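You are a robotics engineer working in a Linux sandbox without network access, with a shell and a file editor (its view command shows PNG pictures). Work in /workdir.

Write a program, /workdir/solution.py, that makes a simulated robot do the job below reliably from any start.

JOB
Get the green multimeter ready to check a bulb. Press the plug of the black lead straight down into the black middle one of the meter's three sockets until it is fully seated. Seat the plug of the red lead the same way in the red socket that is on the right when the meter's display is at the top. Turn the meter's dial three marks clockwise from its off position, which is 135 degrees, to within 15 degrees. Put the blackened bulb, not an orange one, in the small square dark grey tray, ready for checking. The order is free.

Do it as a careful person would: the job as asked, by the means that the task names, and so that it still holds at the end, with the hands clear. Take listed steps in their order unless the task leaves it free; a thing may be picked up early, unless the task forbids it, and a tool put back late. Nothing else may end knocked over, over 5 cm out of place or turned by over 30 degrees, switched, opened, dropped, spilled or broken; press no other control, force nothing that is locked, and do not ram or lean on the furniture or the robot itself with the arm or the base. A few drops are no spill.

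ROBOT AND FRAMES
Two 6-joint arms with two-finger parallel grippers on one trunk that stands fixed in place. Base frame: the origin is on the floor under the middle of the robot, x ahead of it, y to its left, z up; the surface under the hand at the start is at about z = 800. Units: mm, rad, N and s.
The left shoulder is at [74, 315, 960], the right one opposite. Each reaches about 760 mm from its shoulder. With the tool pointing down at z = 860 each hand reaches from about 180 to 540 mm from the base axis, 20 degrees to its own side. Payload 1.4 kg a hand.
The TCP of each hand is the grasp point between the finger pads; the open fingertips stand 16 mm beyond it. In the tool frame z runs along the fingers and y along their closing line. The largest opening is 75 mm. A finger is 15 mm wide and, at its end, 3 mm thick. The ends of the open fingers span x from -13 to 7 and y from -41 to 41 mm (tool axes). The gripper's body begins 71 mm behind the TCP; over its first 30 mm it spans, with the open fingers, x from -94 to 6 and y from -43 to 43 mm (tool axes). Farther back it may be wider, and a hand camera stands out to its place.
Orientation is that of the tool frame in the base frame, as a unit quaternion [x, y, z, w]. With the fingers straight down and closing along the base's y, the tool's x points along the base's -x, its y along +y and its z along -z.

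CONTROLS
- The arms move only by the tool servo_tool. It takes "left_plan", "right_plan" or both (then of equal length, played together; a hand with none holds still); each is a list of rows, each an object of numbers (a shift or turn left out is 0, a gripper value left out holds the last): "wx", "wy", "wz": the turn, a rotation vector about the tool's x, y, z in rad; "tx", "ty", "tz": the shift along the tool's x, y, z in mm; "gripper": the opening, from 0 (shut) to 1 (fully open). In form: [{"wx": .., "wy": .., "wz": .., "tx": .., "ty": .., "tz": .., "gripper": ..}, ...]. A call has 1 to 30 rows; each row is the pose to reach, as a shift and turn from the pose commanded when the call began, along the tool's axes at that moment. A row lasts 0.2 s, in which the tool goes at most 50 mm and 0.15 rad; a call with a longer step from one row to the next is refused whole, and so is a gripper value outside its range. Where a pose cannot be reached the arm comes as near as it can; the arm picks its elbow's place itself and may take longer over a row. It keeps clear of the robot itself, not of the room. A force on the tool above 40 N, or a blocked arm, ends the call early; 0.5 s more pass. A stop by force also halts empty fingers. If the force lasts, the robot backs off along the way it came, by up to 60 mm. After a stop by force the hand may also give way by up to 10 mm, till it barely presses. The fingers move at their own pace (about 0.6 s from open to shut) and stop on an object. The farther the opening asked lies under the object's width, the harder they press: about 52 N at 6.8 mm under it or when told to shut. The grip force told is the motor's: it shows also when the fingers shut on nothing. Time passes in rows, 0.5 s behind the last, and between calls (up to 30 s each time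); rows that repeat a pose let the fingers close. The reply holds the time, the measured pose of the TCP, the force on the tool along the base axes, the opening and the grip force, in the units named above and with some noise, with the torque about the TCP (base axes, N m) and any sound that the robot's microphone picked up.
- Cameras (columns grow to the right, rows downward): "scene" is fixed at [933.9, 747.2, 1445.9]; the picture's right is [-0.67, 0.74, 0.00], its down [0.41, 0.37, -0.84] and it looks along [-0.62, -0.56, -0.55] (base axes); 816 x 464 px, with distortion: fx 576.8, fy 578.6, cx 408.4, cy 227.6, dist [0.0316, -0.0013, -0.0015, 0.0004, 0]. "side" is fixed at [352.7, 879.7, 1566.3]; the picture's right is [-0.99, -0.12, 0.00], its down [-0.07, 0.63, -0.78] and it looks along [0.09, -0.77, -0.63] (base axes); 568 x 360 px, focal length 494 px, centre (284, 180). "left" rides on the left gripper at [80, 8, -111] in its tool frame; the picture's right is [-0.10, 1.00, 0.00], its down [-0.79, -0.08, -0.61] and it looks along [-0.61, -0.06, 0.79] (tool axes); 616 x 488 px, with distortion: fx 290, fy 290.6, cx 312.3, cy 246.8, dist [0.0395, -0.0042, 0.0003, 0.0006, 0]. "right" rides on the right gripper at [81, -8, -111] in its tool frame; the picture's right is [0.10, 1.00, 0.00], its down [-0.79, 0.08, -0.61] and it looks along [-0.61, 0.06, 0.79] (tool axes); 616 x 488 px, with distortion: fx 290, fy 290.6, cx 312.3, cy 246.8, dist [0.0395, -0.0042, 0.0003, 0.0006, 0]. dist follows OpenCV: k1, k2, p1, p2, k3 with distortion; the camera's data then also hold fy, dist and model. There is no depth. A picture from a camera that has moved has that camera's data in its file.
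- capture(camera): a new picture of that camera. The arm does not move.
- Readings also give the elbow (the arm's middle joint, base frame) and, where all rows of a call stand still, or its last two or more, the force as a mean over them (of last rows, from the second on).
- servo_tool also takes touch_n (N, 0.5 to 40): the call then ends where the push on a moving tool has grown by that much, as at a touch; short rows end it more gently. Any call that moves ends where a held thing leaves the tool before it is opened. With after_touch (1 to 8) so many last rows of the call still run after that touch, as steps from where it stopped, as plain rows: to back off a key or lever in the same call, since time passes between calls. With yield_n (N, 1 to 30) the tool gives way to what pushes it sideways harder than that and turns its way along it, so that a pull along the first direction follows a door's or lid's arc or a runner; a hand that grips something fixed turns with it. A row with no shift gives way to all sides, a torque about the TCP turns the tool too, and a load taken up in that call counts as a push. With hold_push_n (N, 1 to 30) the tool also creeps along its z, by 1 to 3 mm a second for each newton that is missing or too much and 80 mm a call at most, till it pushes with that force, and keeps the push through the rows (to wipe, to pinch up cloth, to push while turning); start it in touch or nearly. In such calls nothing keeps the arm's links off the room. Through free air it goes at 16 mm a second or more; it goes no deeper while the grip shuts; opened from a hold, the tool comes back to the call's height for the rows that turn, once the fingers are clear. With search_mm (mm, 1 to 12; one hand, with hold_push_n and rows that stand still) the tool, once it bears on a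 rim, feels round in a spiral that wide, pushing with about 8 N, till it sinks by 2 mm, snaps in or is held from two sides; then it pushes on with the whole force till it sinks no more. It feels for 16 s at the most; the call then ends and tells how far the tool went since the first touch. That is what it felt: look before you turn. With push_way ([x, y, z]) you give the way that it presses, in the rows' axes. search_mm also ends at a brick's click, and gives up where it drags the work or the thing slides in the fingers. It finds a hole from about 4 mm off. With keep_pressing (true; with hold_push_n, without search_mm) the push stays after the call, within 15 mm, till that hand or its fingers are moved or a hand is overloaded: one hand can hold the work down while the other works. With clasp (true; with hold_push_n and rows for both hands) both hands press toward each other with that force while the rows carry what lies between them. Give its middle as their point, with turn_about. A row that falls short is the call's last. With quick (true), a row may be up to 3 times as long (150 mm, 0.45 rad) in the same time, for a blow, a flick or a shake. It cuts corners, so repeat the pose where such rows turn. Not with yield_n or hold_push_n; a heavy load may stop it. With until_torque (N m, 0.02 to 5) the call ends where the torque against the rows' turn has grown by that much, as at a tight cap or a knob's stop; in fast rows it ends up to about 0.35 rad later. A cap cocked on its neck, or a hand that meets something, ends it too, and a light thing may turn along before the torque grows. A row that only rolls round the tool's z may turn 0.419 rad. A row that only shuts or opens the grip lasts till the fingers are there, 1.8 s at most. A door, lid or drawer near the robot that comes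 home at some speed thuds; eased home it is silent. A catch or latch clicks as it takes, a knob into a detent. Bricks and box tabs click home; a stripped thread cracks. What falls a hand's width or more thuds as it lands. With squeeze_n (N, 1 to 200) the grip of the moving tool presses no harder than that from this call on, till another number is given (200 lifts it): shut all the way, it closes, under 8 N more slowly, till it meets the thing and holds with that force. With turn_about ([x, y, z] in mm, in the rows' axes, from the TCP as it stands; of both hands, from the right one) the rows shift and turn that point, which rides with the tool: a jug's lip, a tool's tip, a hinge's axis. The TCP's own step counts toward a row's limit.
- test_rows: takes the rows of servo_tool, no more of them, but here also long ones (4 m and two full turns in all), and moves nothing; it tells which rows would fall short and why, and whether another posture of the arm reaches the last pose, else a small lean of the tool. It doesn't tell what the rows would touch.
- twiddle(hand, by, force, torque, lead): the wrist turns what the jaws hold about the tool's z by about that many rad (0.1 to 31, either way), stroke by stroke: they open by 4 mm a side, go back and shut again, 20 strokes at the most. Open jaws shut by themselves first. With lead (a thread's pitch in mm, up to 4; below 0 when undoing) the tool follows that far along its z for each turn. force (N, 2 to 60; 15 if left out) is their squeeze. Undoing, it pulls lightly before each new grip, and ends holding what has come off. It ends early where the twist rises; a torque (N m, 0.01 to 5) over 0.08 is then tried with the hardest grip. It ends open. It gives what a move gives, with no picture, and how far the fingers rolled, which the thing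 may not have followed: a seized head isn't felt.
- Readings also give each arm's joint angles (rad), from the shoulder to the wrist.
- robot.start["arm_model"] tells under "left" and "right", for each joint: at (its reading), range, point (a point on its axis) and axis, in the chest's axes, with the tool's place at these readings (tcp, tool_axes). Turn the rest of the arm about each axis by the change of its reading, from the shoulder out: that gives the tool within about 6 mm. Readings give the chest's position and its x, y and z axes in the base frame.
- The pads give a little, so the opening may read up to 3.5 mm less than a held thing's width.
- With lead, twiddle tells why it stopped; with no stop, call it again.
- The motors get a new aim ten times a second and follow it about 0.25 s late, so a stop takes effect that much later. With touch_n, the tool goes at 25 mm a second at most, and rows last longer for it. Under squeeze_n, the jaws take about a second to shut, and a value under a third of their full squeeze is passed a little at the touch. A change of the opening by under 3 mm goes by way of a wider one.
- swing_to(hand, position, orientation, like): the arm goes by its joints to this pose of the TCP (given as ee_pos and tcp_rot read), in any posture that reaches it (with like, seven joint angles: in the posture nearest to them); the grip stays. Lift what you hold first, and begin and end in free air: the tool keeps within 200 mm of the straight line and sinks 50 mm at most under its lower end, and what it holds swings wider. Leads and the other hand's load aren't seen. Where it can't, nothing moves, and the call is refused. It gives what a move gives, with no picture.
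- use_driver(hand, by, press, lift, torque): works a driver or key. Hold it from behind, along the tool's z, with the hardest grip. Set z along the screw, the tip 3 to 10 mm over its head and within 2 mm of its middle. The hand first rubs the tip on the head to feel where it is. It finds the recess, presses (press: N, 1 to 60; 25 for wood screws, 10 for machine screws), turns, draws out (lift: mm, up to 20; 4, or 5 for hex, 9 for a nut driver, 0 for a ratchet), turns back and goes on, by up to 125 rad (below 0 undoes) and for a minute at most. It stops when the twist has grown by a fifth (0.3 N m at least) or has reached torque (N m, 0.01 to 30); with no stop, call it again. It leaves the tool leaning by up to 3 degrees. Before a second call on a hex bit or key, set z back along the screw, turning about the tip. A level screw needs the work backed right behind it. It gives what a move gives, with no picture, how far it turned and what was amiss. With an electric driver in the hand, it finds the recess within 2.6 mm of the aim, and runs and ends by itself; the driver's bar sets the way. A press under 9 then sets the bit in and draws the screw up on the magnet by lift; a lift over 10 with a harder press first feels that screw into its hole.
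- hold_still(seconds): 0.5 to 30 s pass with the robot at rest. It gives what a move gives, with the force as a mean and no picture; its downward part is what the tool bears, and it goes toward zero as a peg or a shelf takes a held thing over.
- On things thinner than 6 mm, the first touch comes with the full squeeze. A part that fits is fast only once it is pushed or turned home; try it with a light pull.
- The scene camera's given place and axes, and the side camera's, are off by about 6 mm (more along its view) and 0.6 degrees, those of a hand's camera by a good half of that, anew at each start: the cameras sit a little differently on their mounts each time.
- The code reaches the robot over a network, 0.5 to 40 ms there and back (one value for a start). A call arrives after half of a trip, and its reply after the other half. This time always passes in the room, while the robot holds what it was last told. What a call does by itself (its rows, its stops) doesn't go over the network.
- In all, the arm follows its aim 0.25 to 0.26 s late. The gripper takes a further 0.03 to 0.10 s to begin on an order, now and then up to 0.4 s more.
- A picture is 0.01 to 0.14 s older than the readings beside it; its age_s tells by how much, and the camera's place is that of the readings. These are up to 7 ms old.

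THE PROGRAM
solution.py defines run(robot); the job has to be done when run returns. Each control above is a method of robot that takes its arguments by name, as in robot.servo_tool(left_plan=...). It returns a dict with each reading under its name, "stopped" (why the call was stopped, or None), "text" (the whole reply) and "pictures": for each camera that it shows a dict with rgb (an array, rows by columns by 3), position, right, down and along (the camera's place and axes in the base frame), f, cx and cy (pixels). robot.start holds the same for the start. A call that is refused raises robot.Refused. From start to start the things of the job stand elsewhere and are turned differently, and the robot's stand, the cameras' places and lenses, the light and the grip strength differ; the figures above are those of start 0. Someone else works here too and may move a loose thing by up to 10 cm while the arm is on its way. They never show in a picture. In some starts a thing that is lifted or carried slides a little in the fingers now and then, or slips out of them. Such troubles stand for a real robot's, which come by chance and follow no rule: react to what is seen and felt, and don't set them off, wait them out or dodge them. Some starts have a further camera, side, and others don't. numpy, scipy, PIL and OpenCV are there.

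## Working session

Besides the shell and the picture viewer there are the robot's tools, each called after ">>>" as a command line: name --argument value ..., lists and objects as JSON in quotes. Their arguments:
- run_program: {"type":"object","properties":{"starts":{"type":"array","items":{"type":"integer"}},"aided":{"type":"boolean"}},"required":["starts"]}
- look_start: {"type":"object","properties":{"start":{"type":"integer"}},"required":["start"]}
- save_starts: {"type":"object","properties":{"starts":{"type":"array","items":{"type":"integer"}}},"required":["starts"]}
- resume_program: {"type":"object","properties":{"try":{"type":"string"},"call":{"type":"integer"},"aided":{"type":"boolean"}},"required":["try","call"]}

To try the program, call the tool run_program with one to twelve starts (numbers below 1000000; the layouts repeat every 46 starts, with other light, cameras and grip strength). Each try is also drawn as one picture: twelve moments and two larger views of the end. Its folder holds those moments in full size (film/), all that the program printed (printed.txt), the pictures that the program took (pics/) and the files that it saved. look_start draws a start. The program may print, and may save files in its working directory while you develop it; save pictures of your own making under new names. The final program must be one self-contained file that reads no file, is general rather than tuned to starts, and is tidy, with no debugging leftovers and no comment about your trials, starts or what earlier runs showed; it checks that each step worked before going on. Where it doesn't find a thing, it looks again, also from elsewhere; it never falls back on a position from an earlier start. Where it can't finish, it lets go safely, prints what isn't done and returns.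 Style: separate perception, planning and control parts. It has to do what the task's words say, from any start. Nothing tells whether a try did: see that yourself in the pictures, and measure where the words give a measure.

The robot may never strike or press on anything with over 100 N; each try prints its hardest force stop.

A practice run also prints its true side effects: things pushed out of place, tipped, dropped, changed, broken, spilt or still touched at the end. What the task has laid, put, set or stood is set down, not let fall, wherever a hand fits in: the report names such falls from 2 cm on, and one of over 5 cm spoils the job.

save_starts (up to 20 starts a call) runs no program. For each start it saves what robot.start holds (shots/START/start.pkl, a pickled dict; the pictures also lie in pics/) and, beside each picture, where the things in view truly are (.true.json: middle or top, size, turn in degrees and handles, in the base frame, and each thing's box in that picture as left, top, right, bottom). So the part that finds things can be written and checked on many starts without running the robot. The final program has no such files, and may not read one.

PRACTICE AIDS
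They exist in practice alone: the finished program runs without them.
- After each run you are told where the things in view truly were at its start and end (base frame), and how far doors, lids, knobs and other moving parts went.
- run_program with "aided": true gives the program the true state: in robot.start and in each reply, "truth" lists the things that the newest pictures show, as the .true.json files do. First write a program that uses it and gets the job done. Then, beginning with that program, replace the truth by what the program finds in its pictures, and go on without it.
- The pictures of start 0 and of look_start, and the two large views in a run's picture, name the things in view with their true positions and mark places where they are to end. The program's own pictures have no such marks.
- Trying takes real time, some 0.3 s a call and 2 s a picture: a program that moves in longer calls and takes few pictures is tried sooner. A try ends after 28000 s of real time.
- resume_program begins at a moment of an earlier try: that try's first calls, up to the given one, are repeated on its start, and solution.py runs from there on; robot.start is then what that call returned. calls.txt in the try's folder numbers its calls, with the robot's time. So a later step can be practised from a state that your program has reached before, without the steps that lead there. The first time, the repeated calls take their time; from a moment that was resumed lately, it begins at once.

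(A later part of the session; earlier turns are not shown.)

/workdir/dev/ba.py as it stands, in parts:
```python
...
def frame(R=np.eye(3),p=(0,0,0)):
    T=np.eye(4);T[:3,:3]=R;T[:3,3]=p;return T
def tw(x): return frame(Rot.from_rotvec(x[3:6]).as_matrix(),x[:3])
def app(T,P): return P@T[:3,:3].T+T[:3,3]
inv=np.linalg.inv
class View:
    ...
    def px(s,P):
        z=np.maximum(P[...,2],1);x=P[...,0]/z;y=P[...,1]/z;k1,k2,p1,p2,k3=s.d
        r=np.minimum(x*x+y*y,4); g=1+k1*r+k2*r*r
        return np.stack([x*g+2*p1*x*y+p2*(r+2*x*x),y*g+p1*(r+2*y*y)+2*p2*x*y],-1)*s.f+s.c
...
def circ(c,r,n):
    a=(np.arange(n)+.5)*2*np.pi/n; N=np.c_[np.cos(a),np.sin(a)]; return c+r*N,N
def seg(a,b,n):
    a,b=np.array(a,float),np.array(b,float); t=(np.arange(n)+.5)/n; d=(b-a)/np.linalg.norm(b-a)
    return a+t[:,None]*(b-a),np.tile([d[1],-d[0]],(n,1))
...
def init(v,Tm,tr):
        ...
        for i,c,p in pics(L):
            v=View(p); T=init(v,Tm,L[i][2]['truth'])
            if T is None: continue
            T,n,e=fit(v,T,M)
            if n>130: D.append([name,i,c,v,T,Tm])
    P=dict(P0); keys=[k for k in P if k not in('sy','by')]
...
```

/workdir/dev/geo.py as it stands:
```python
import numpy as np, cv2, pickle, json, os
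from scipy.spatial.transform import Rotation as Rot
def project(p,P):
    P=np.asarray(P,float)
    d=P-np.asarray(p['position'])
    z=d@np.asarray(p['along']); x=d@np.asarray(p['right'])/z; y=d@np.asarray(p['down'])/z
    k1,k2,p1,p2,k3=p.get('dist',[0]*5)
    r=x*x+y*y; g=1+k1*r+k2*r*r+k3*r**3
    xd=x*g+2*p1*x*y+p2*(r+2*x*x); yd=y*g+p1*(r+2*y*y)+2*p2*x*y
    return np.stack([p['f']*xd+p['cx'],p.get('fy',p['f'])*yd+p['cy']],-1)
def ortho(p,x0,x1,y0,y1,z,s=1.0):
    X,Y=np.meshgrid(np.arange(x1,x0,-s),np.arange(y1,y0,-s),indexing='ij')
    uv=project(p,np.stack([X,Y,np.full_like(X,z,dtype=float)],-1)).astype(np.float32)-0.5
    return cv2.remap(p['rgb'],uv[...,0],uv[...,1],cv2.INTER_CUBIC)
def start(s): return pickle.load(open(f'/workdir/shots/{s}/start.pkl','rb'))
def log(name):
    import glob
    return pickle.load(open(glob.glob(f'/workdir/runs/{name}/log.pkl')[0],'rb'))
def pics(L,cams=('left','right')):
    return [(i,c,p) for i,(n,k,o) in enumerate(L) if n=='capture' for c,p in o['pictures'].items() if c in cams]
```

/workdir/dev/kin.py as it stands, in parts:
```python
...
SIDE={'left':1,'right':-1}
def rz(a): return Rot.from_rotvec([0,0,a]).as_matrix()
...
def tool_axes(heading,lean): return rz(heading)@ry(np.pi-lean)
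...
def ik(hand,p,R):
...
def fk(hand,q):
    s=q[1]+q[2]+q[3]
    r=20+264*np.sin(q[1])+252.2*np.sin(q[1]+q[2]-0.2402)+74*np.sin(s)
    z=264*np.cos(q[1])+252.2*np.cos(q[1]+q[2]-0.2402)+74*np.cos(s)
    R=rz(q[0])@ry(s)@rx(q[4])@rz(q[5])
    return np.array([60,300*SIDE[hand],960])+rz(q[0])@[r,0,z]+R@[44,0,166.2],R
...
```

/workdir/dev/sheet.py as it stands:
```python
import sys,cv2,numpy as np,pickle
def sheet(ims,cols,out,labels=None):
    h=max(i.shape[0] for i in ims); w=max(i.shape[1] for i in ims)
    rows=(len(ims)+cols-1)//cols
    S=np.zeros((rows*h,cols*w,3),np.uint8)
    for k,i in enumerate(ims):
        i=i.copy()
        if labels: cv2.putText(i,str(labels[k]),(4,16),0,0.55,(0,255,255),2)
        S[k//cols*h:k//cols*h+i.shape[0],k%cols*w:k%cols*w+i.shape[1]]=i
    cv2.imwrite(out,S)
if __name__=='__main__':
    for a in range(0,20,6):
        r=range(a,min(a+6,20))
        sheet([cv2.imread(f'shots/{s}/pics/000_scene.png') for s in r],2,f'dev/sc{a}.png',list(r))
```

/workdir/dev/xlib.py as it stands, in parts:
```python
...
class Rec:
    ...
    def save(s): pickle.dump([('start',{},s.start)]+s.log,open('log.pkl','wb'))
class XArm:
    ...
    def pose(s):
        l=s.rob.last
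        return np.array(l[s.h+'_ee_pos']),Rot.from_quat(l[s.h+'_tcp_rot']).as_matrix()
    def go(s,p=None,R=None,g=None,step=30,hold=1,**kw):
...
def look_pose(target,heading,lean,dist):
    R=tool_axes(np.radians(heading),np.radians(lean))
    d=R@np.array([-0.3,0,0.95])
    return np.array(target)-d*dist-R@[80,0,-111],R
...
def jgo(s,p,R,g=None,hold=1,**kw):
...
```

```bash
cd /workdir/dev; cat > coarse.py <<'E'
from ba import *
def ramp(x,a,b): return np.clip((x-a)/(b-a),0,1)
def maps(v):
    g=np.mgrid[330:760:12,-330:460:12].reshape(2,-1).T
    uv=v.px(app(inv(v.T),np.c_[g,np.full(len(g),800)]))
    im=cv2.GaussianBlur(v.rgb.astype(np.float32),(0,0),0.7)
    h,w=im.shape[:2]; uv=uv[(uv>0).all(1)&(uv<[w-1,h-1]).all(1)].astype(int); c=im[uv[:,1],uv[:,0]]
    c=c[(c[:,0]>1.15*c[:,2])&(c[:,0]>70)&(c[:,1]>c[:,2])]
    wood=np.median(c,0); im=im*(np.array([150,118,90])/wood).astype(np.float32); r,g,b=im.transpose(2,0,1)
    red=ramp((r-g)/(r+g+20),0.17,0.3); green=ramp((2*g-r-b)/(r+g+b+20),0.08,0.2)
    grey=ramp((b+10)/(r+10),0.75,0.9)*(1-green); blue=ramp((b-r)/(b+r+20),0.07,0.12)*ramp(b,70,110)*(1-green)
    return np.dstack([red,green,grey,blue])
def marks():
    P=[];C=[];W=[]
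    def add(p,z,c,w): P.append(np.c_[p,np.full(len(p),z)]);C.append(np.full(len(p),c));W.append(np.full(len(p),w/len(p)))
    add(np.array([[k*17+dx,26.5+dy] for k in(-1.5,-.5,.5,1.5) for dx in(-4,4) for dy in(-3,3)]),2,0,.25)
    add(np.vstack([circ([s*22,-78],4,6)[0] for s in(-1,1)]),1,0,.2)
    add(np.vstack([seg(a,b,n)[0] for a,b,n in(((47,80),(38,-85),12),((-47,80),(-38,-85),12),((25,-96),(-25,-96),5),((35,96),(-35,96),6))]),0,1,.25)
    add(np.vstack([seg(a,b,n)[0] for a,b,n in(((39,80),(31,-70),10),((-39,80),(-31,-70),10),((25,-89),(-25,-89),4),((35,89),(-35,89),5),((30,17),(-30,17),4),((30,38),(-30,38),4))]),0,2,.2)
    add(circ([0,-17],23,16)[0],0,3,.1)
    return np.vstack(P),np.concatenate(C),np.concatenate(W)
MK=marks()
def score(v,m,T):
    X=np.einsum('nij,pj->npi',T[:,:3,:3],MK[0])+T[:,None,:3,3]
    uv=np.rint(v.px(X)).astype(int); h,w=m.shape[:2]
    ok=(uv>=0).all(-1)&(uv<[w,h]).all(-1)
    return (m[uv[...,1].clip(0,h-1),uv[...,0].clip(0,w-1),MK[1]]*ok)@MK[2]
def tws(x):
    T=np.tile(np.eye(4),(len(x),1,1));T[:,:3,:3]=Rot.from_rotvec(x[:,3:]).as_matrix();T[:,:3,3]=x[:,:3];return T
def coarse(v,Tm):
    m=maps(v); rng=np.random.default_rng(0); piv=frame(p=(0,0,100))
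    mu=np.zeros(6); C=np.diag(np.r_[8,8,8,.07,.07,.07]**2)
    for bl in(8,6,4,3,2,1.5,1,1):
        x=rng.multivariate_normal(mu,C,800); T=piv@tws(x)@inv(piv)@inv(v.T)@Tm
        s=score(v,cv2.GaussianBlur(m,(0,0),bl),T)-0.003*((x/np.r_[8,8,8,.07,.07,.07])**2).sum(1); e=np.argsort(-s)[:50]; mu=x[e].mean(0); C=np.cov(x[e].T)*1.3
    return T[e[0]],s[e[0]]
E
python3 - <<'E'
s=open('ba.py').read()
s=s.replace("T=init(v,Tm,L[i][2]['truth'])","import coarse; T,sc=coarse.coarse(v,Tm)").replace("            if n>130","            print(name[-2:],i,round(sc,2),n,end='; ')\n            if n>110")
open('ba.py','w').write(s)
E
time python3 ba.py
```

```text
t3 3 0.73 115; t3 5 0.85 139; t3 7 0.83 132; t3 9 0.83 128; t3 11 0.8 143; t3 13 0.3 63; t3 15 0.39 69; t3 17 -0.0 0; t3 19 0.05 6; t3 21 0.48 92; t3 23 -0.0 0; t3 25 0.58 107; t3 28 0.91 143; t3 31 0.6 107; t3 33 0.08 21; t3 35 0.06 0; t2 4 0.9 156; t2 6 0.91 162; t2 8 0.81 154; t2 10 0.91 153; t2 12 0.9 127; t2 14 0.23 36; t2 16 0.03 1; t2 18 0.45 74; t2 20 0.36 60; t2 22 0.06 12; t2 24 0.74 130; t2 27 0.76 126; t2 29 0.88 129; t2 31 0.01 0; t2 33 0.07 4; 10 4 0.83 133; 10 6 0.87 144; 10 8 0.83 131; 10 10 0.38 60; 10 12 0.3 45; 10 14 0.41 127; 10 16 0.5 108; 10 18 -0.0 0; 10 20 0.2 50; 10 23 0.84 144; 10 25 0.87 157; 10 27 0.63 103; 10 29 0.23 26; {'sx': 22.06, 'sy': -78.0, 'sr': 5.73, 'sz': 0.78, 'sz0': -0.33, 'bp': 16.96, 'by': 26.5, 'bw': 6.64, 'bh': 4.77, 'bz': 2.98, 'bz0': 1.53, 'ry': -16.81, 'rr': 24.87, 'dy': 57.84, 'dw': 32.11, 'dh': 21.04, 'dz': 0.73, 'gx0': 34.31, 'gx1': 43.41, 'gyb': -93.63, 'gyt': 92.26, 'gz0': -0.88, 'gz1': 0.19} 0.1960681945160035
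004_start3 3 left 158 0.16 dp [5.6 3.1 1.3] dr [0.5 0.8 0.5] tcp [4.2 4.6 0.1]
004_start3 5 left 187 0.16 dp [5.5 2.4 1.2] dr [0.5 1.1 0.6] tcp [ 4.1  3.9 -0.5]
004_start3 7 left 181 0.17 dp [2.4 4.3 1.2] dr [0.3 1.2 0.2] tcp [ 0.2  5.1 -0.7]
004_start3 9 left 175 0.24 dp [3.1 4.6 0.7] dr [0.4 1.1 0.5] tcp [ 2.2  6.  -1.7]
004_start3 11 left 182 0.26 dp [2.6 5.5 0. ] dr [0.2 1.2 0.2] tcp [ 2.1  6.1 -2.7]
004_start3 28 right 193 0.19 dp [ -2.8 -10.1  -4.3] dr [-2.8  1.9 -1.3] tcp [ -0.6 -12.1 -12. ]
005_start2 4 left 195 0.19 dp [-0.   6.6  1.9] dr [ 1.  -1.5 -6.4] tcp [-2.1 -0.   3.1]
005_start2 6 left 203 0.17 dp [-14.    3.3  -0.6] dr [ 0.4 -2.4 -6.7] tcp [-5.6 -3.5  2.2]
005_start2 8 left 184 0.16 dp [ 7.3 -3.9  5.1] dr [ 0.7 -1.5 -6.2] tcp [ 3.  -2.3  4.2]
005_start2 10 left 200 0.16 dp [-0.5  7.   3.3] dr [ 2.8 -1.9 -5.9] tcp [-3.6  0.2  3.9]
005_start2 12 left 192 0.22 dp [-1.1  7.3  3.4] dr [ 3.5 -2.1 -5.1] tcp [-4.4  0.7  3.9]
005_start2 24 left 179 0.29 dp [2.3 9.4 4.6] dr [ 4.  -1.7 -5.3] tcp [-2.1  3.3  3.2]
005_start2 27 right 180 0.16 dp [-7.2  9.5 -4. ] dr [-0.8 -3.4 -1.3] tcp [-1.5  7.  -0.9]
005_start2 29 right 193 0.18 dp [-6.6  9.5 -4.4] dr [-0.9 -3.3 -1.3] tcp [-1.2  7.  -1.6]
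005_start10 4 left 182 0.22 dp [0.1 6.  0.2] dr [ 0.  -2.9 -3.5] tcp [-1.8 -0.9  5.9]
005_start10 6 left 195 0.2 dp [ 0.3  5.6 -1.5] dr [-0.2 -2.7 -3.5] tcp [-1.4 -1.4  4.1]
005_start10 8 left 182 0.25 dp [ 1.1  6.5 -0. ] dr [ 0.1 -2.8 -3.4] tcp [-0.9 -0.2  5.5]
005_start10 14 left 115 0.39 dp [ 5.5 10.1 -0.8] dr [-0.9 -3.4 -4.4] tcp [1.6 2.5 5.9]
005_start10 23 right 191 0.2 dp [ -2.2 -14.7  -2.4] dr [0.7 2.5 0.9] tcp [ -4.5 -12.7  -6.2]
005_start10 25 right 200 0.18 dp [ -2.1 -14.   -2.1] dr [0.8 2.4 0.7] tcp [ -4.4 -12.3  -5.5]
numpy/_core/fromnumeric.py:3860: RuntimeWarning: Mean of empty slice.
  return _methods._mean(a, axis=axis, dtype=dtype,
numpy/_core/_methods.py:144: RuntimeWarning: invalid value encountered in scalar divide
  ret = ret.dtype.type(ret / rcount)

real	0m23.834s
user	0m29.605s
sys	0m0.367s
```

```bash
cd /workdir/dev; python3 - <<'E'
from geo import *
from sheet import sheet
L=log('005_start2');L3=log('004_start3')
def crop(L,i,x,y,r,c='left'):
    im=cv2.copyMakeBorder(L[i][2]['pictures'][c]['rgb'],200,200,200,200,0)[y+200-r:y+200+r,x+200-r:x+200+r,::-1]
    im=cv2.resize(im,(400,400),interpolation=cv2.INTER_CUBIC); return (255*(im/255.)**0.7).astype(np.uint8)
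ims=[crop(L,16,310,162,36),crop(L,18,305,140,45),crop(L,22,300,150,40),crop(L,24,300,145,40),crop(L3,21,222,250,50),crop(L3,21,395,240,50),crop(L3,28,350,240,70,'right'),crop(L3,35,318,185,50,'right')]
sheet(ims,4,'a.png')
E
```

```text
(no output)
```

View /workdir/dev/a.png

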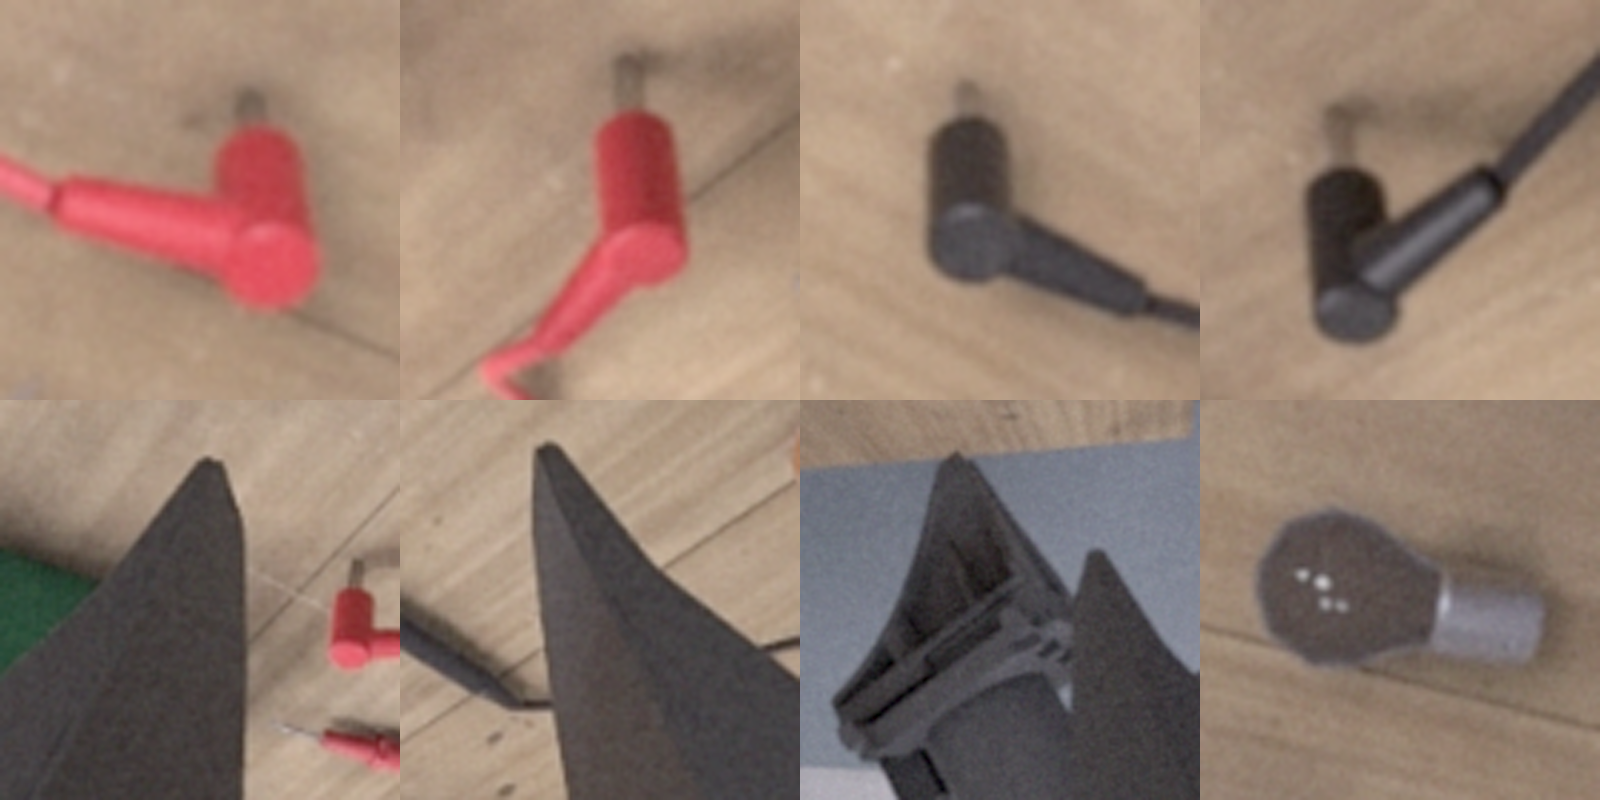

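```bash
cd /workdir/dev; python3 - <<'E'
from geo import *
from kin import *
from ba import View,frame,inv,app,tw
np.set_printoptions(suppress=True,linewidth=160)
for name in('005_start2',):
    L=log(name); prev={}
    for n,k,o in L:
        if 'cmd' in o:
            h,p,R=o['cmd']; q=ik(h,p,R); m=ik(h,o[h+'_ee_pos'],Rot.from_quat(o[h+'_tcp_rot']).as_matrix())
            if h in prev and h=='left': print(h,'move',np.round(q-prev[h],2),'err mrad',np.round((m-q)*1000))
            prev[h]=q
# mounts and tip apexes
for h in SIDE:
    A=[];Ms=[]
    for s in range(36):
        if s==29: continue
        d=start(s); v=View(d['pictures'][h]); am=d['arm_model'][h]
        T=frame(Rot.from_matrix(np.array(am['tool_axes']).T).as_matrix(),np.array(am['tcp'])+[0,0,960]); M=inv(T)@v.T; Ms.append(M)
    Ms=np.array(Ms); print(h,Ms.mean(0).round(4)[:3],Ms.std(0).round(4)[:3,3])
# fit joint offsets
from scipy.optimize import least_squares
P,D=pickle.load(open('ba.pkl','rb'))
for name in('004_start3','005_start2','005_start10'):
    L=log(name); t=[t for t in L[0][2]['truth'] if t['name']=='green multimeter'][0]
    Tm=frame(rz(np.radians(t['yaw'])),[*t['centre'][:2],838]); h='left'
    d=L[0][2];am=d['arm_model'][h]
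    M=inv(frame(Rot.from_matrix(np.array(am['tool_axes']).T).as_matrix(),np.array(am['tcp'])+[0,0,960]))@View(d['pictures'][h]).T
    O=[]
    for nm,i,c,T in D:
        if nm==name and c==h:
            W=View(L[i][2]['pictures'][h]).T@inv(M); O.append((ik(h,W[:3,3],W[:3,:3]),T))
    def f(x):
        r=[]
        for q,T in O:
            p,R=fk(h,q+x[:6]); E=inv(Tm@tw([x[12],x[13],0,0,0,x[14]]))@frame(R,p)@M@tw(x[6:12])@T
            r+=[*E[:3,3],*np.degrees(Rot.from_matrix(E[:3,:3]).as_rotvec())*3]
        return np.r_[r,x/np.r_[[.02]*3,[.06]*3,[2]*3,[.005]*3,.3,.3,.005]]
    r=least_squares(f,np.zeros(15),x_scale='jac'); print(name,np.degrees(r.x[:6]).round(1),r.x[6:9].round(1)); print((r.fun[:-15].reshape(-1,6)/[1,1,1,3,3,3]).round(1))
E
```

```text
left move [ 0.19  0.03  0.01  0.08  0.11 -0.86] err mrad [-2. -4. -9.  0. -6.  7.]
left move [-0.37  0.   -0.    0.   -0.21  1.71] err mrad [  3.  -1. -11.  10.   9.  -8.]
left move [ 0.19 -0.57  0.71 -0.58  0.11 -0.86] err mrad [ -2.  14. -13.  13.  -5.   4.]
left move [-0.   -0.11  0.28 -0.35  0.    0.  ] err mrad [ -1.  15. -18.  16.   1.   1.]
left move [ 0.33  0.82 -1.2   0.75  0.    0.  ] err mrad [ -3. -24.  30. -13.  -2.  -5.]
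left move [ 0.02 -0.13  0.27 -0.17 -0.18 -0.75] err mrad [ -3.  19. -11.  11.  13.   8.]
left move [ 0.03 -0.28  0.51 -0.49  0.46  1.26] err mrad [-6. 15. -7.  3. -7. -9.]
left move [ 0.08  0.28 -0.51  0.69 -0.28 -0.51] err mrad [ -3. -12.   9.  -0.   2.   4.]
left move [ 0.02 -0.3   0.51 -0.4  -0.18 -0.74] err mrad [ -5.  20. -17.  14.   5.   3.]
left move [ 0.04 -0.22  0.37 -0.4   0.46  1.27] err mrad [ -4.   9.  -5.   2. -12. -10.]
left move [ 0.51 -0.2  -0.1   0.54 -0.27 -0.48] err mrad [-1.  7. 13. -8.  6.  3.]
left [[  -0.0976   -0.787    -0.6091   80.2542]
 [   0.9952   -0.077    -0.0599    7.5992]
 [   0.0002   -0.6121    0.7908 -110.9595]] [0.6898 0.6528 0.1375]
right [[   0.0973   -0.7871   -0.6091   80.4458]
 [   0.9952    0.0771    0.0594   -7.7342]
 [   0.0002   -0.612     0.7909 -111.9117]] [0.4619 0.376  0.364 ]
004_start3 [0.5 0.3 0.2 0.2 0.2 0. ] [2.5 2.7 0.1]
[[-0.7 -2.1 -1.4 -0.1 -0.1 -0. ]
 [-0.  -0.8 -0.6  0.3 -0.1 -0.1]
 [-1.2  1.  -0.3  0.1 -0.2  0.2]
 [ 0.6 -0.6  0.7  0.1 -0.1 -0.1]
 [ 0.2 -0.2  1.6  0.2  0.1  0.2]]
005_start2 [-1.2 -0.7  1.  -1.5 -1.5  5.4] [-0.5 -0.2 -5.2]
[[ 0.5 -0.2  0.8  0.1  0.1 -0.1]
 [ 0.2  0.   0.9  0.1  0.6  0.1]
 [-0.1  0.2  1.4 -0.   0.6 -0.3]
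 [ 0.9  0.6 -1.2 -0.2 -0.2  0.1]
 [ 0.8  0.4 -1.5 -0.3 -0.3 -0.1]
 [ 0.4 -1.7 -0.7 -0.1 -0.2  0.1]]
005_start10 [ 0.3 -0.6  0.7 -1.7  1.9  4. ] [-2.1 -2.1 -4.8]
[[ 0.  -0.8 -0.1  0.3  0.2 -0.3]
 [ 0.4 -0.4  1.6  0.3  0.1 -0.4]
 [-0.6  0.2  0.3  0.2  0.2 -0.4]
 [-0.1 -0.3 -1.5  0.  -0.3  0.7]]
```

```bash
cd /workdir/dev; cat > x3.py <<'E'
def qrows(s,Q,**kw):
    rows=[]
    for q in Q:
        pp,RR=fk(s.h,q)
        rows.append(dict(zip(('tx','ty','tz','wx','wy','wz'),map(float,np.r_[s.cR.T@(pp-s.cp),Rot.from_matrix(s.cR.T@RR).as_rotvec()]))))
    o=s.rob.servo_tool(**{s.h+'_plan':rows},**kw); s.cp,s.cR=pp,RR; o['cmd']=(s.h,pp,RR); return o
def run(robot):
    import sys; sys.stdout=open('out.txt','w')
    rob=Rec(robot); np.set_printoptions(suppress=True,linewidth=160)
    try:
        L=XArm(rob,'left');Rr=XArm(rob,'right')
        L.go(L.cp+[0,0,50]); Rr.go(Rr.cp+[0,0,50])
        R0=tool_axes(-0.5,0.45)
        jgo(L,[460,80,900],R0)
        qm=lambda:ik('left',*L.pose())
        q0=ik('left',L.cp,L.cR); db=np.array([3.5,17,15,10,7,7])/1000*[1,1,-1,1,1,1]
        for k in [*np.arange(0,2.1,.25),*np.arange(1.75,-2.1,-.25)]:
            o=qrows(L,[q0+db*k]); print('ramp',k,np.round((qm()-q0)*1000,1),o['left_contact_force'])
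        rng=np.random.default_rng(0)
        for n,rep in((8,1),(16,1),(6,2),(12,2)):
          for t in range(4):
            p=np.array([460,80,900])+rng.uniform(-8,8,3); q=ik('left',p,R0)
            o=qrows(L,[q]+[q+db*(-1)**i*(2.0*(1-i/n)) for i in range(n) for _ in range(rep)]+[q])
            print('dither',n,rep,np.round((qm()-q)*1000,1),np.round(L.pose()[0]-p,1),o['left_contact_force'])
        for g in(75,40,10):
            L.go(g=g,hold=3); rob.capture(camera='left')
        jgo(L,[470,30,900],tool_axes(-0.8,0.45))
        for ln,d,dh in((30,200,0),(45,200,10),(15,220,-10)):
            p,R=look_pose([470,30,900],45+dh,ln,d+20); jgo(Rr,p,R); rob.capture(camera='right')
    finally: rob.save(); sys.stdout.close(); sys.stdout=sys.__stdout__
E
cat kin.py xlib.py x3.py > ../solution.py
```

```text
(no output)
```

>>> run_program --starts '[7]' --aided true

```text
start 7: the program crashed; ended at 96 s after 55 calls; force stops 0; side effects: none; picture: runs/006_start7/film.png
truly, at the start (base frame, mm): 
truly, at the end (base frame, mm): black lead plug middle [590.0, 329.0, 816.0], turned -150.0 degrees; green multimeter middle [468.0, 27.0, 819.0], turned -15.0 degrees; red lead plug middle [586.0, 132.0, 816.0], turned 74.0 degrees; green multimeter dial middle [464.0, 11.0, 843.0], turned to 0.0 degrees (shut 0.0, open 180.0); blackened bulb middle [580.0, -151.0, 811.0], turned -90.0 degrees; small tray middle [480.0, -231.0, 810.0], turned 19.0 degrees; green multimeter max button middle [483.0, 50.0, 840.0], slid to -0.0 (shut 0.0, open 2.0); green multimeter light button middle [467.0, 55.0, 840.0], slid to -0.0 (shut 0.0, open 2.0); green multimeter rel button middle [500.0, 46.0, 840.0], slid to -0.0 (shut 0.0, open 2.0); green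 multimeter hold button middle [451.0, 59.0, 840.0], slid to -0.0 (shut 0.0, open 2.0); left bench drawer middle [505.0, 90.0, 684.0], slid to 0.0 (shut 0.0, open 320.0); red bench probe middle [678.0, 104.0, 805.0], turned -174.0 degrees; blown fuse middle [669.0, -113.0, 802.0], turned -30.0 degrees; relay middle [680.0, -170.0, 820.0], turned -76.0 degrees; black bench probe middle [678.0, 216.0, 805.0], turned 174.0 degrees; car fuse middle [737.0, -101.0, 802.0], turned -60.0 degrees
truly, parts that move: green multimeter dial turns from 0 (shut) to 180 (open) degrees: 0 at the start, 0 to 0 on the way, 0 at the end; green multimeter hold button slides from 0 (shut) to 2 (open) mm: -0 at the start, -0 to -0 on the way, -0 at the end; green multimeter light button slides from 0 (shut) to 2 (open) mm: -0 at the start, -0 to -0 on the way, -0 at the end; green multimeter max button slides from 0 (shut) to 2 (open) mm: -0 at the start, -0 to -0 on the way, -0 at the end; green multimeter rel button slides from 0 (shut) to 2 (open) mm: -0 at the start, -0 to -0 on the way, -0 at the end; left bench drawer slides from 0 (shut) to 320 (open) mm: 0 at the start, 0 to 0 on the way, 0 at the end
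Traceback (most recent call last):
  File "solution.py", line 128, in run
    p,R=look_pose([470,30,900],45+dh,ln,d+20); jgo(Rr,p,R); rob.capture(camera='right')
                                               ~~~^^^^^^^^
  File "solution.py", line 86, in jgo
    P=[fk(s.h,q0+(q1-q0)*i/n) for i in range(n+1)]
                  ~~^~~
TypeError: unsupported operand type(s) for -: 'NoneType' and 'float'
```

```bash
cd /workdir/dev; cat ../runs/006_start7/out.txt; python3 - <<'E'
from geo import *
from sheet import sheet
P=pics(log('006_start7'))[3:]
sheet([(255*(p['rgb'][:380,:,::-1]/255.)**0.7).astype(np.uint8) for i,c,p in P],3,'a.png',[i for i,c,p in P])
E
```

```text
1 left to [322.7 541.4 937.2] err [-1.  -1.4 -5.8] [-0.6  0.7  0. ] F [0.1, 0.1, -2.1] w 75.0 0.1 None [] t 1.2
2 right to [ 394.5 -300.1  934.7] err [-1.6 -0.6 -4.6] [-0.   0.8 -0.1] F [-0.2, -0.5, -1.5] w 75.0 0.0 None [] t 2.3
3 left to [460  80 900] err [ 0.4 -0.5  4.7] [-0.4 -0.4 -0.2] None t 6.0 wall 5931
ramp 0.0 [ 1.3 -8.6 -3.7  4.6  7.4  4. ] [1.3, -0.1, 1.5]
ramp 0.25 [ 3.4 -8.8 -1.4  2.4  7.8  4. ] [-2.1, 1.1, -0.9]
ramp 0.5 [ 2.  -8.7 -0.7  1.6  7.2  2.7] [-1.1, 0.8, 0.4]
ramp 0.75 [ 3.   2.3 -7.3 10.5  6.6  3. ] [-3.5, 2.3, -1.3]
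ramp 1.0 [ 2.7  2.1 -7.1 10.4  6.4  2.7] [-4.5, 1.3, -0.9]
ramp 1.25 [ 2.7  4.2 -9.5 12.6  6.9  2.6] [-2.4, 1.2, 1.0]
ramp 1.5 [ 3.7 10.4 -7.5  9.   7.7  9.3] [-4.6, 2.9, -0.6]
ramp 1.75 [ 3.9 12.3 -9.6 11.1  8.2  9.4] [-4.8, 2.3, -1.2]
ramp 2.0 [  3.2  21.  -16.3  13.5   7.4  10.9] [-4.5, 1.7, -1.0]
ramp 1.75 [  3.2  20.8 -16.8  14.2   7.4  10.9] [-3.8, 2.2, -1.2]
ramp 1.5 [  4.7  20.  -16.3  14.    9.9  11.9] [1.8, -1.9, 0.6]
ramp 1.25 [  2.3  20.2 -16.2  13.8   9.3  11.6] [-2.1, 0.4, -0.2]
ramp 1.0 [  2.   20.  -16.2  14.1   9.2  11.3] [-0.6, 0.6, -1.2]
ramp 0.75 [  2.2  18.  -10.8   6.2   9.4   7.4] [3.6, -1.5, 1.0]
ramp 0.5 [  1.5  17.6 -10.6   6.4   9.1   6.8] [4.6, -1.6, 0.3]
ramp 0.25 [  1.2  17.4 -10.4   6.3   9.    6.6] [4.3, -1.6, -0.6]
ramp 0.0 [ 1.1  8.4  2.1 -1.5  9.4  4.3] [5.1, -2.4, 0.0]
ramp -0.25 [ 1.1  8.3  1.8 -1.2  9.4  4.3] [3.9, -1.2, 0.1]
ramp -0.5 [ 0.9  8.3  1.  -0.3  9.3  4.1] [2.4, -1.8, -0.3]
ramp -0.75 [-1.8 -4.8 13.3 -8.2 -0.7  0.3] [4.3, -1.2, -0.5]
ramp -1.0 [-1.8 -4.8 13.3 -8.2 -0.7  0.3] [3.6, -1.9, 0.0]
ramp -1.25 [ -1.5 -10.7  17.6 -10.7  -1.   -5.8] [4.8, -2.4, 1.3]
ramp -1.5 [ -1.3 -14.9  21.1 -10.   -1.   -5.7] [3.5, -0.8, 0.0]
ramp -1.75 [ -5.7 -18.   21.   -9.2 -10.   -9.9] [4.5, -3.2, -0.4]
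ramp -2.0 [ -5.8 -18.3  21.5  -9.4 -10.  -10. ] [3.9, -1.8, -0.9]
dither 8 1 [-0.7 -3.3  8.2  0.1 -1.6 -1. ] [-2.   1.  -1.1] [-2.0, 1.3, -1.7]
dither 8 1 [-1.8 -3.4  6.5  1.   2.1 -0.9] [-2.3 -0.1 -0.6] [-0.1, 0.4, -0.3]
dither 8 1 [-3.8 -3.8  8.5  0.4 -2.1  0.1] [-2.7 -0.1 -1. ] [-3.0, 1.9, 0.0]
dither 8 1 [-2.7 -1.7  7.3 -3.6  2.1  2.7] [-1.8 -0.8 -1.2] [3.5, -1.5, -0.2]
dither 16 1 [ 0.3 -2.5  9.3 -2.1 -1.6 -2. ] [-1.6  1.3 -1.7] [-1.6, 1.0, -1.3]
dither 16 1 [-1.9 -3.2  8.9 -3.4  0.2  2. ] [-1.8  0.1 -1.2] [1.6, 0.1, -0.7]
dither 16 1 [ 0.6 -3.7  9.8 -2.3  2.3 -2.6] [-2.   0.8 -1.3] [-1.5, 1.1, -0.7]
dither 16 1 [-2.1 -3.7  9.8 -1.5  0.5  1.2] [-2.5  0.3 -1.4] [-2.4, 0.7, -1.3]
dither 6 2 [-0.4 -1.1  9.6 -0.3  3.2 -2.2] [-2.6  0.6 -2.5] [-0.4, 0.7, -0.8]
dither 6 2 [-1.  -5.   8.2 -5.4  0.7 -1.2] [-1.  -0.2 -0. ] [1.8, -1.3, 0.1]
dither 6 2 [-1.7 -2.3 10.4 -2.2  2.6 -0.9] [-2.7  0.1 -2.1] [2.6, -2.3, 1.8]
dither 6 2 [-2.4 -2.   9.6 -3.9  2.4  1. ] [-2.2 -0.4 -1.9] [3.2, -2.3, 0.5]
dither 12 2 [-0.2 -2.   5.8  0.1  2.3 -1.3] [-1.7  0.3 -0.9] [0.8, -0.6, -0.7]
dither 12 2 [-2.4 -2.1  3.5  1.1 -1.  -2.8] [-1.5 -0.3 -0.2] [-0.9, -0.5, -0.3]
dither 12 2 [-0.5 -2.7  6.8 -2.6  3.6 -1.9] [-1.5 -0.2 -0.8] [3.7, -1.9, 0.0]
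dither 12 2 [-1.7 -3.1  9.2 -1.6  0.3 -0.4] [-2.2  0.3 -1.4] [1.5, -1.1, 0.6]
45 left to [466.2  75.6 902. ] err [-2.2  0.3 -1.4] [ 0.1  0.2 -0.1] F [1.0, -0.9, -1.2] w 75.0 0.1 None [] t 88.4
47 left to [466.2  75.6 902. ] err [-2.3  0.2 -1.4] [ 0.1  0.2 -0.1] F [1.1, -1.3, -0.1] w 40.0 0.0 None [] t 89.9
49 left to [466.2  75.6 902. ] err [-2.3  0.2 -1.4] [ 0.1  0.2 -0.2] F [1.7, -0.6, 0.9] w 10.0 0.1 None [] t 91.5
51 left to [470  30 900] err [-0.4  2.3  3.4] [-0.  -0.3  0.6] None t 92.8 wall 6036
52 right to [443.9   3.9 991.9] err [ 10.9 -85.7 -17.6] [ -4.    6.7 -11.3] None t 95.1 wall 6039
54 right to [435.9 -18.7 979.2] err [ 19.3 -63.2  -5.1] [-15.2  17.1 -20.9] None t 95.8 wall 6041
```

View /workdir/dev/a.png

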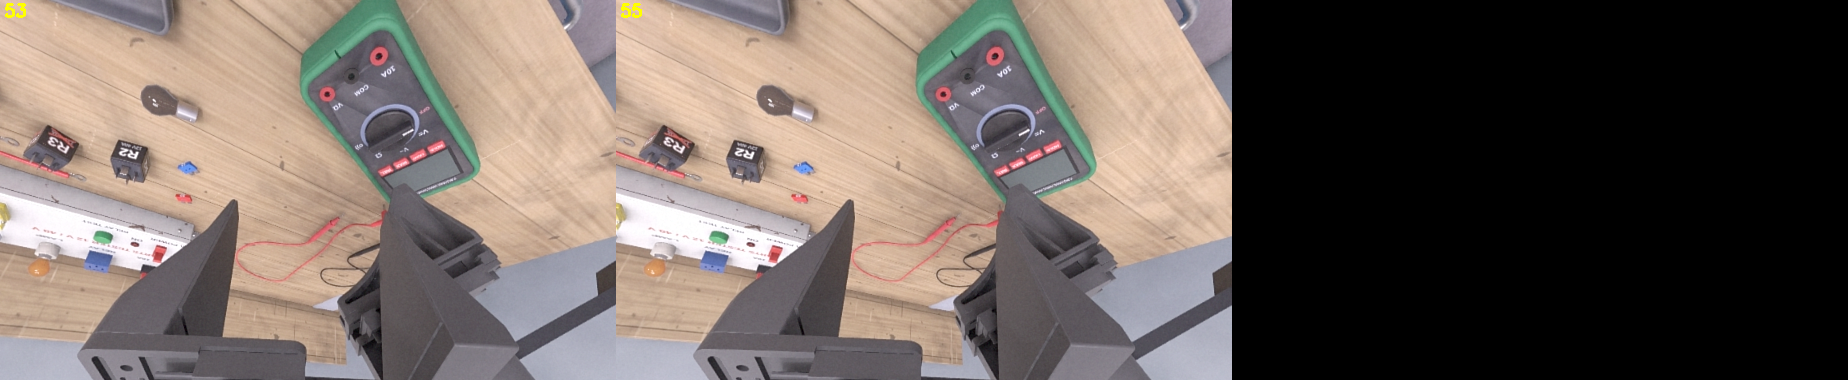

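```bash
cd /workdir/dev; python3 - <<'E'
from geo import *
from kin import *
from ba import *
np.set_printoptions(suppress=True,linewidth=160,precision=2)
L=log('006_start7'); print([l for l in L[52][2]['text'].split('\n') if 'row' in l])
MT={}
for h in SIDE:
    Ms=[]
    for s in range(36):
        if s==29: continue
        d=start(s); v=View(d['pictures'][h])
        Ms.append(inv(frame(Rot.from_quat(d[h+'_tcp_rot']).as_matrix(),d[h+'_ee_pos']))@v.T)
    Ms=np.array(Ms); MT[h]=Ms.mean(0); print(h,Ms.mean(0)[:3,3],Ms.std(0)[:3,3])
for nm in('006_start7','005_start2'):
  L=log(nm)
  for i,c,p in pics(L)[:3]:
    d=L[i-1][2]; print((inv(frame(Rot.from_quat(d[c+'_tcp_rot']).as_matrix(),d[c+'_ee_pos']))@View(p).T)[:3,3],end='')
print()
v=View(log('004_start3')[21][2]['pictures']['left'])
def bp(u,ax,val):
    M=MT['left']; r=M[:3,:3]@np.r_[(np.array(u)-v.c)/v.f,1]; o=M[:3,3]+[0,3,0]; return o+r*(val-o[ax])/r[ax]
for u in((227.5,215.5),(232.7,232.5),(233,300),(230,385)): print('in',bp(u,1,-37.5))
for u in((224,214.5),(197,246),(172,270),(120,310),(83,358)): print('out',bp(u,0,6))
E
```

```text
['right hand out of reach, approached as far as the arm can: row 8 (row 8: the arm would meet the other arm; short by 14.0 mm and 0.035 rad)']
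left [  80.23    7.58 -111.  ] [0.66 0.67 0.19]
right [  80.43   -7.8  -111.9 ] [0.45 0.44 0.42]
[  79.41    8.4  -110.4 ][  79.41    8.4  -110.4 ][  79.44    8.2  -110.39][  80.15    7.41 -110.98][  80.73    7.16 -110.74][  79.9     7.92 -111.07]
in [ 10.14 -37.5    9.69]
in [  0.27 -37.5    9.34]
in [-21.33 -37.5  -16.4 ]
in [-41.67 -37.5  -47.45]
out [  6.   -42.51  18.13]
out [  6.   -48.57  -7.8 ]
out [  6.   -54.16 -23.12]
out [  6.   -65.54 -42.98]
out [  6.   -67.25 -61.55]
```

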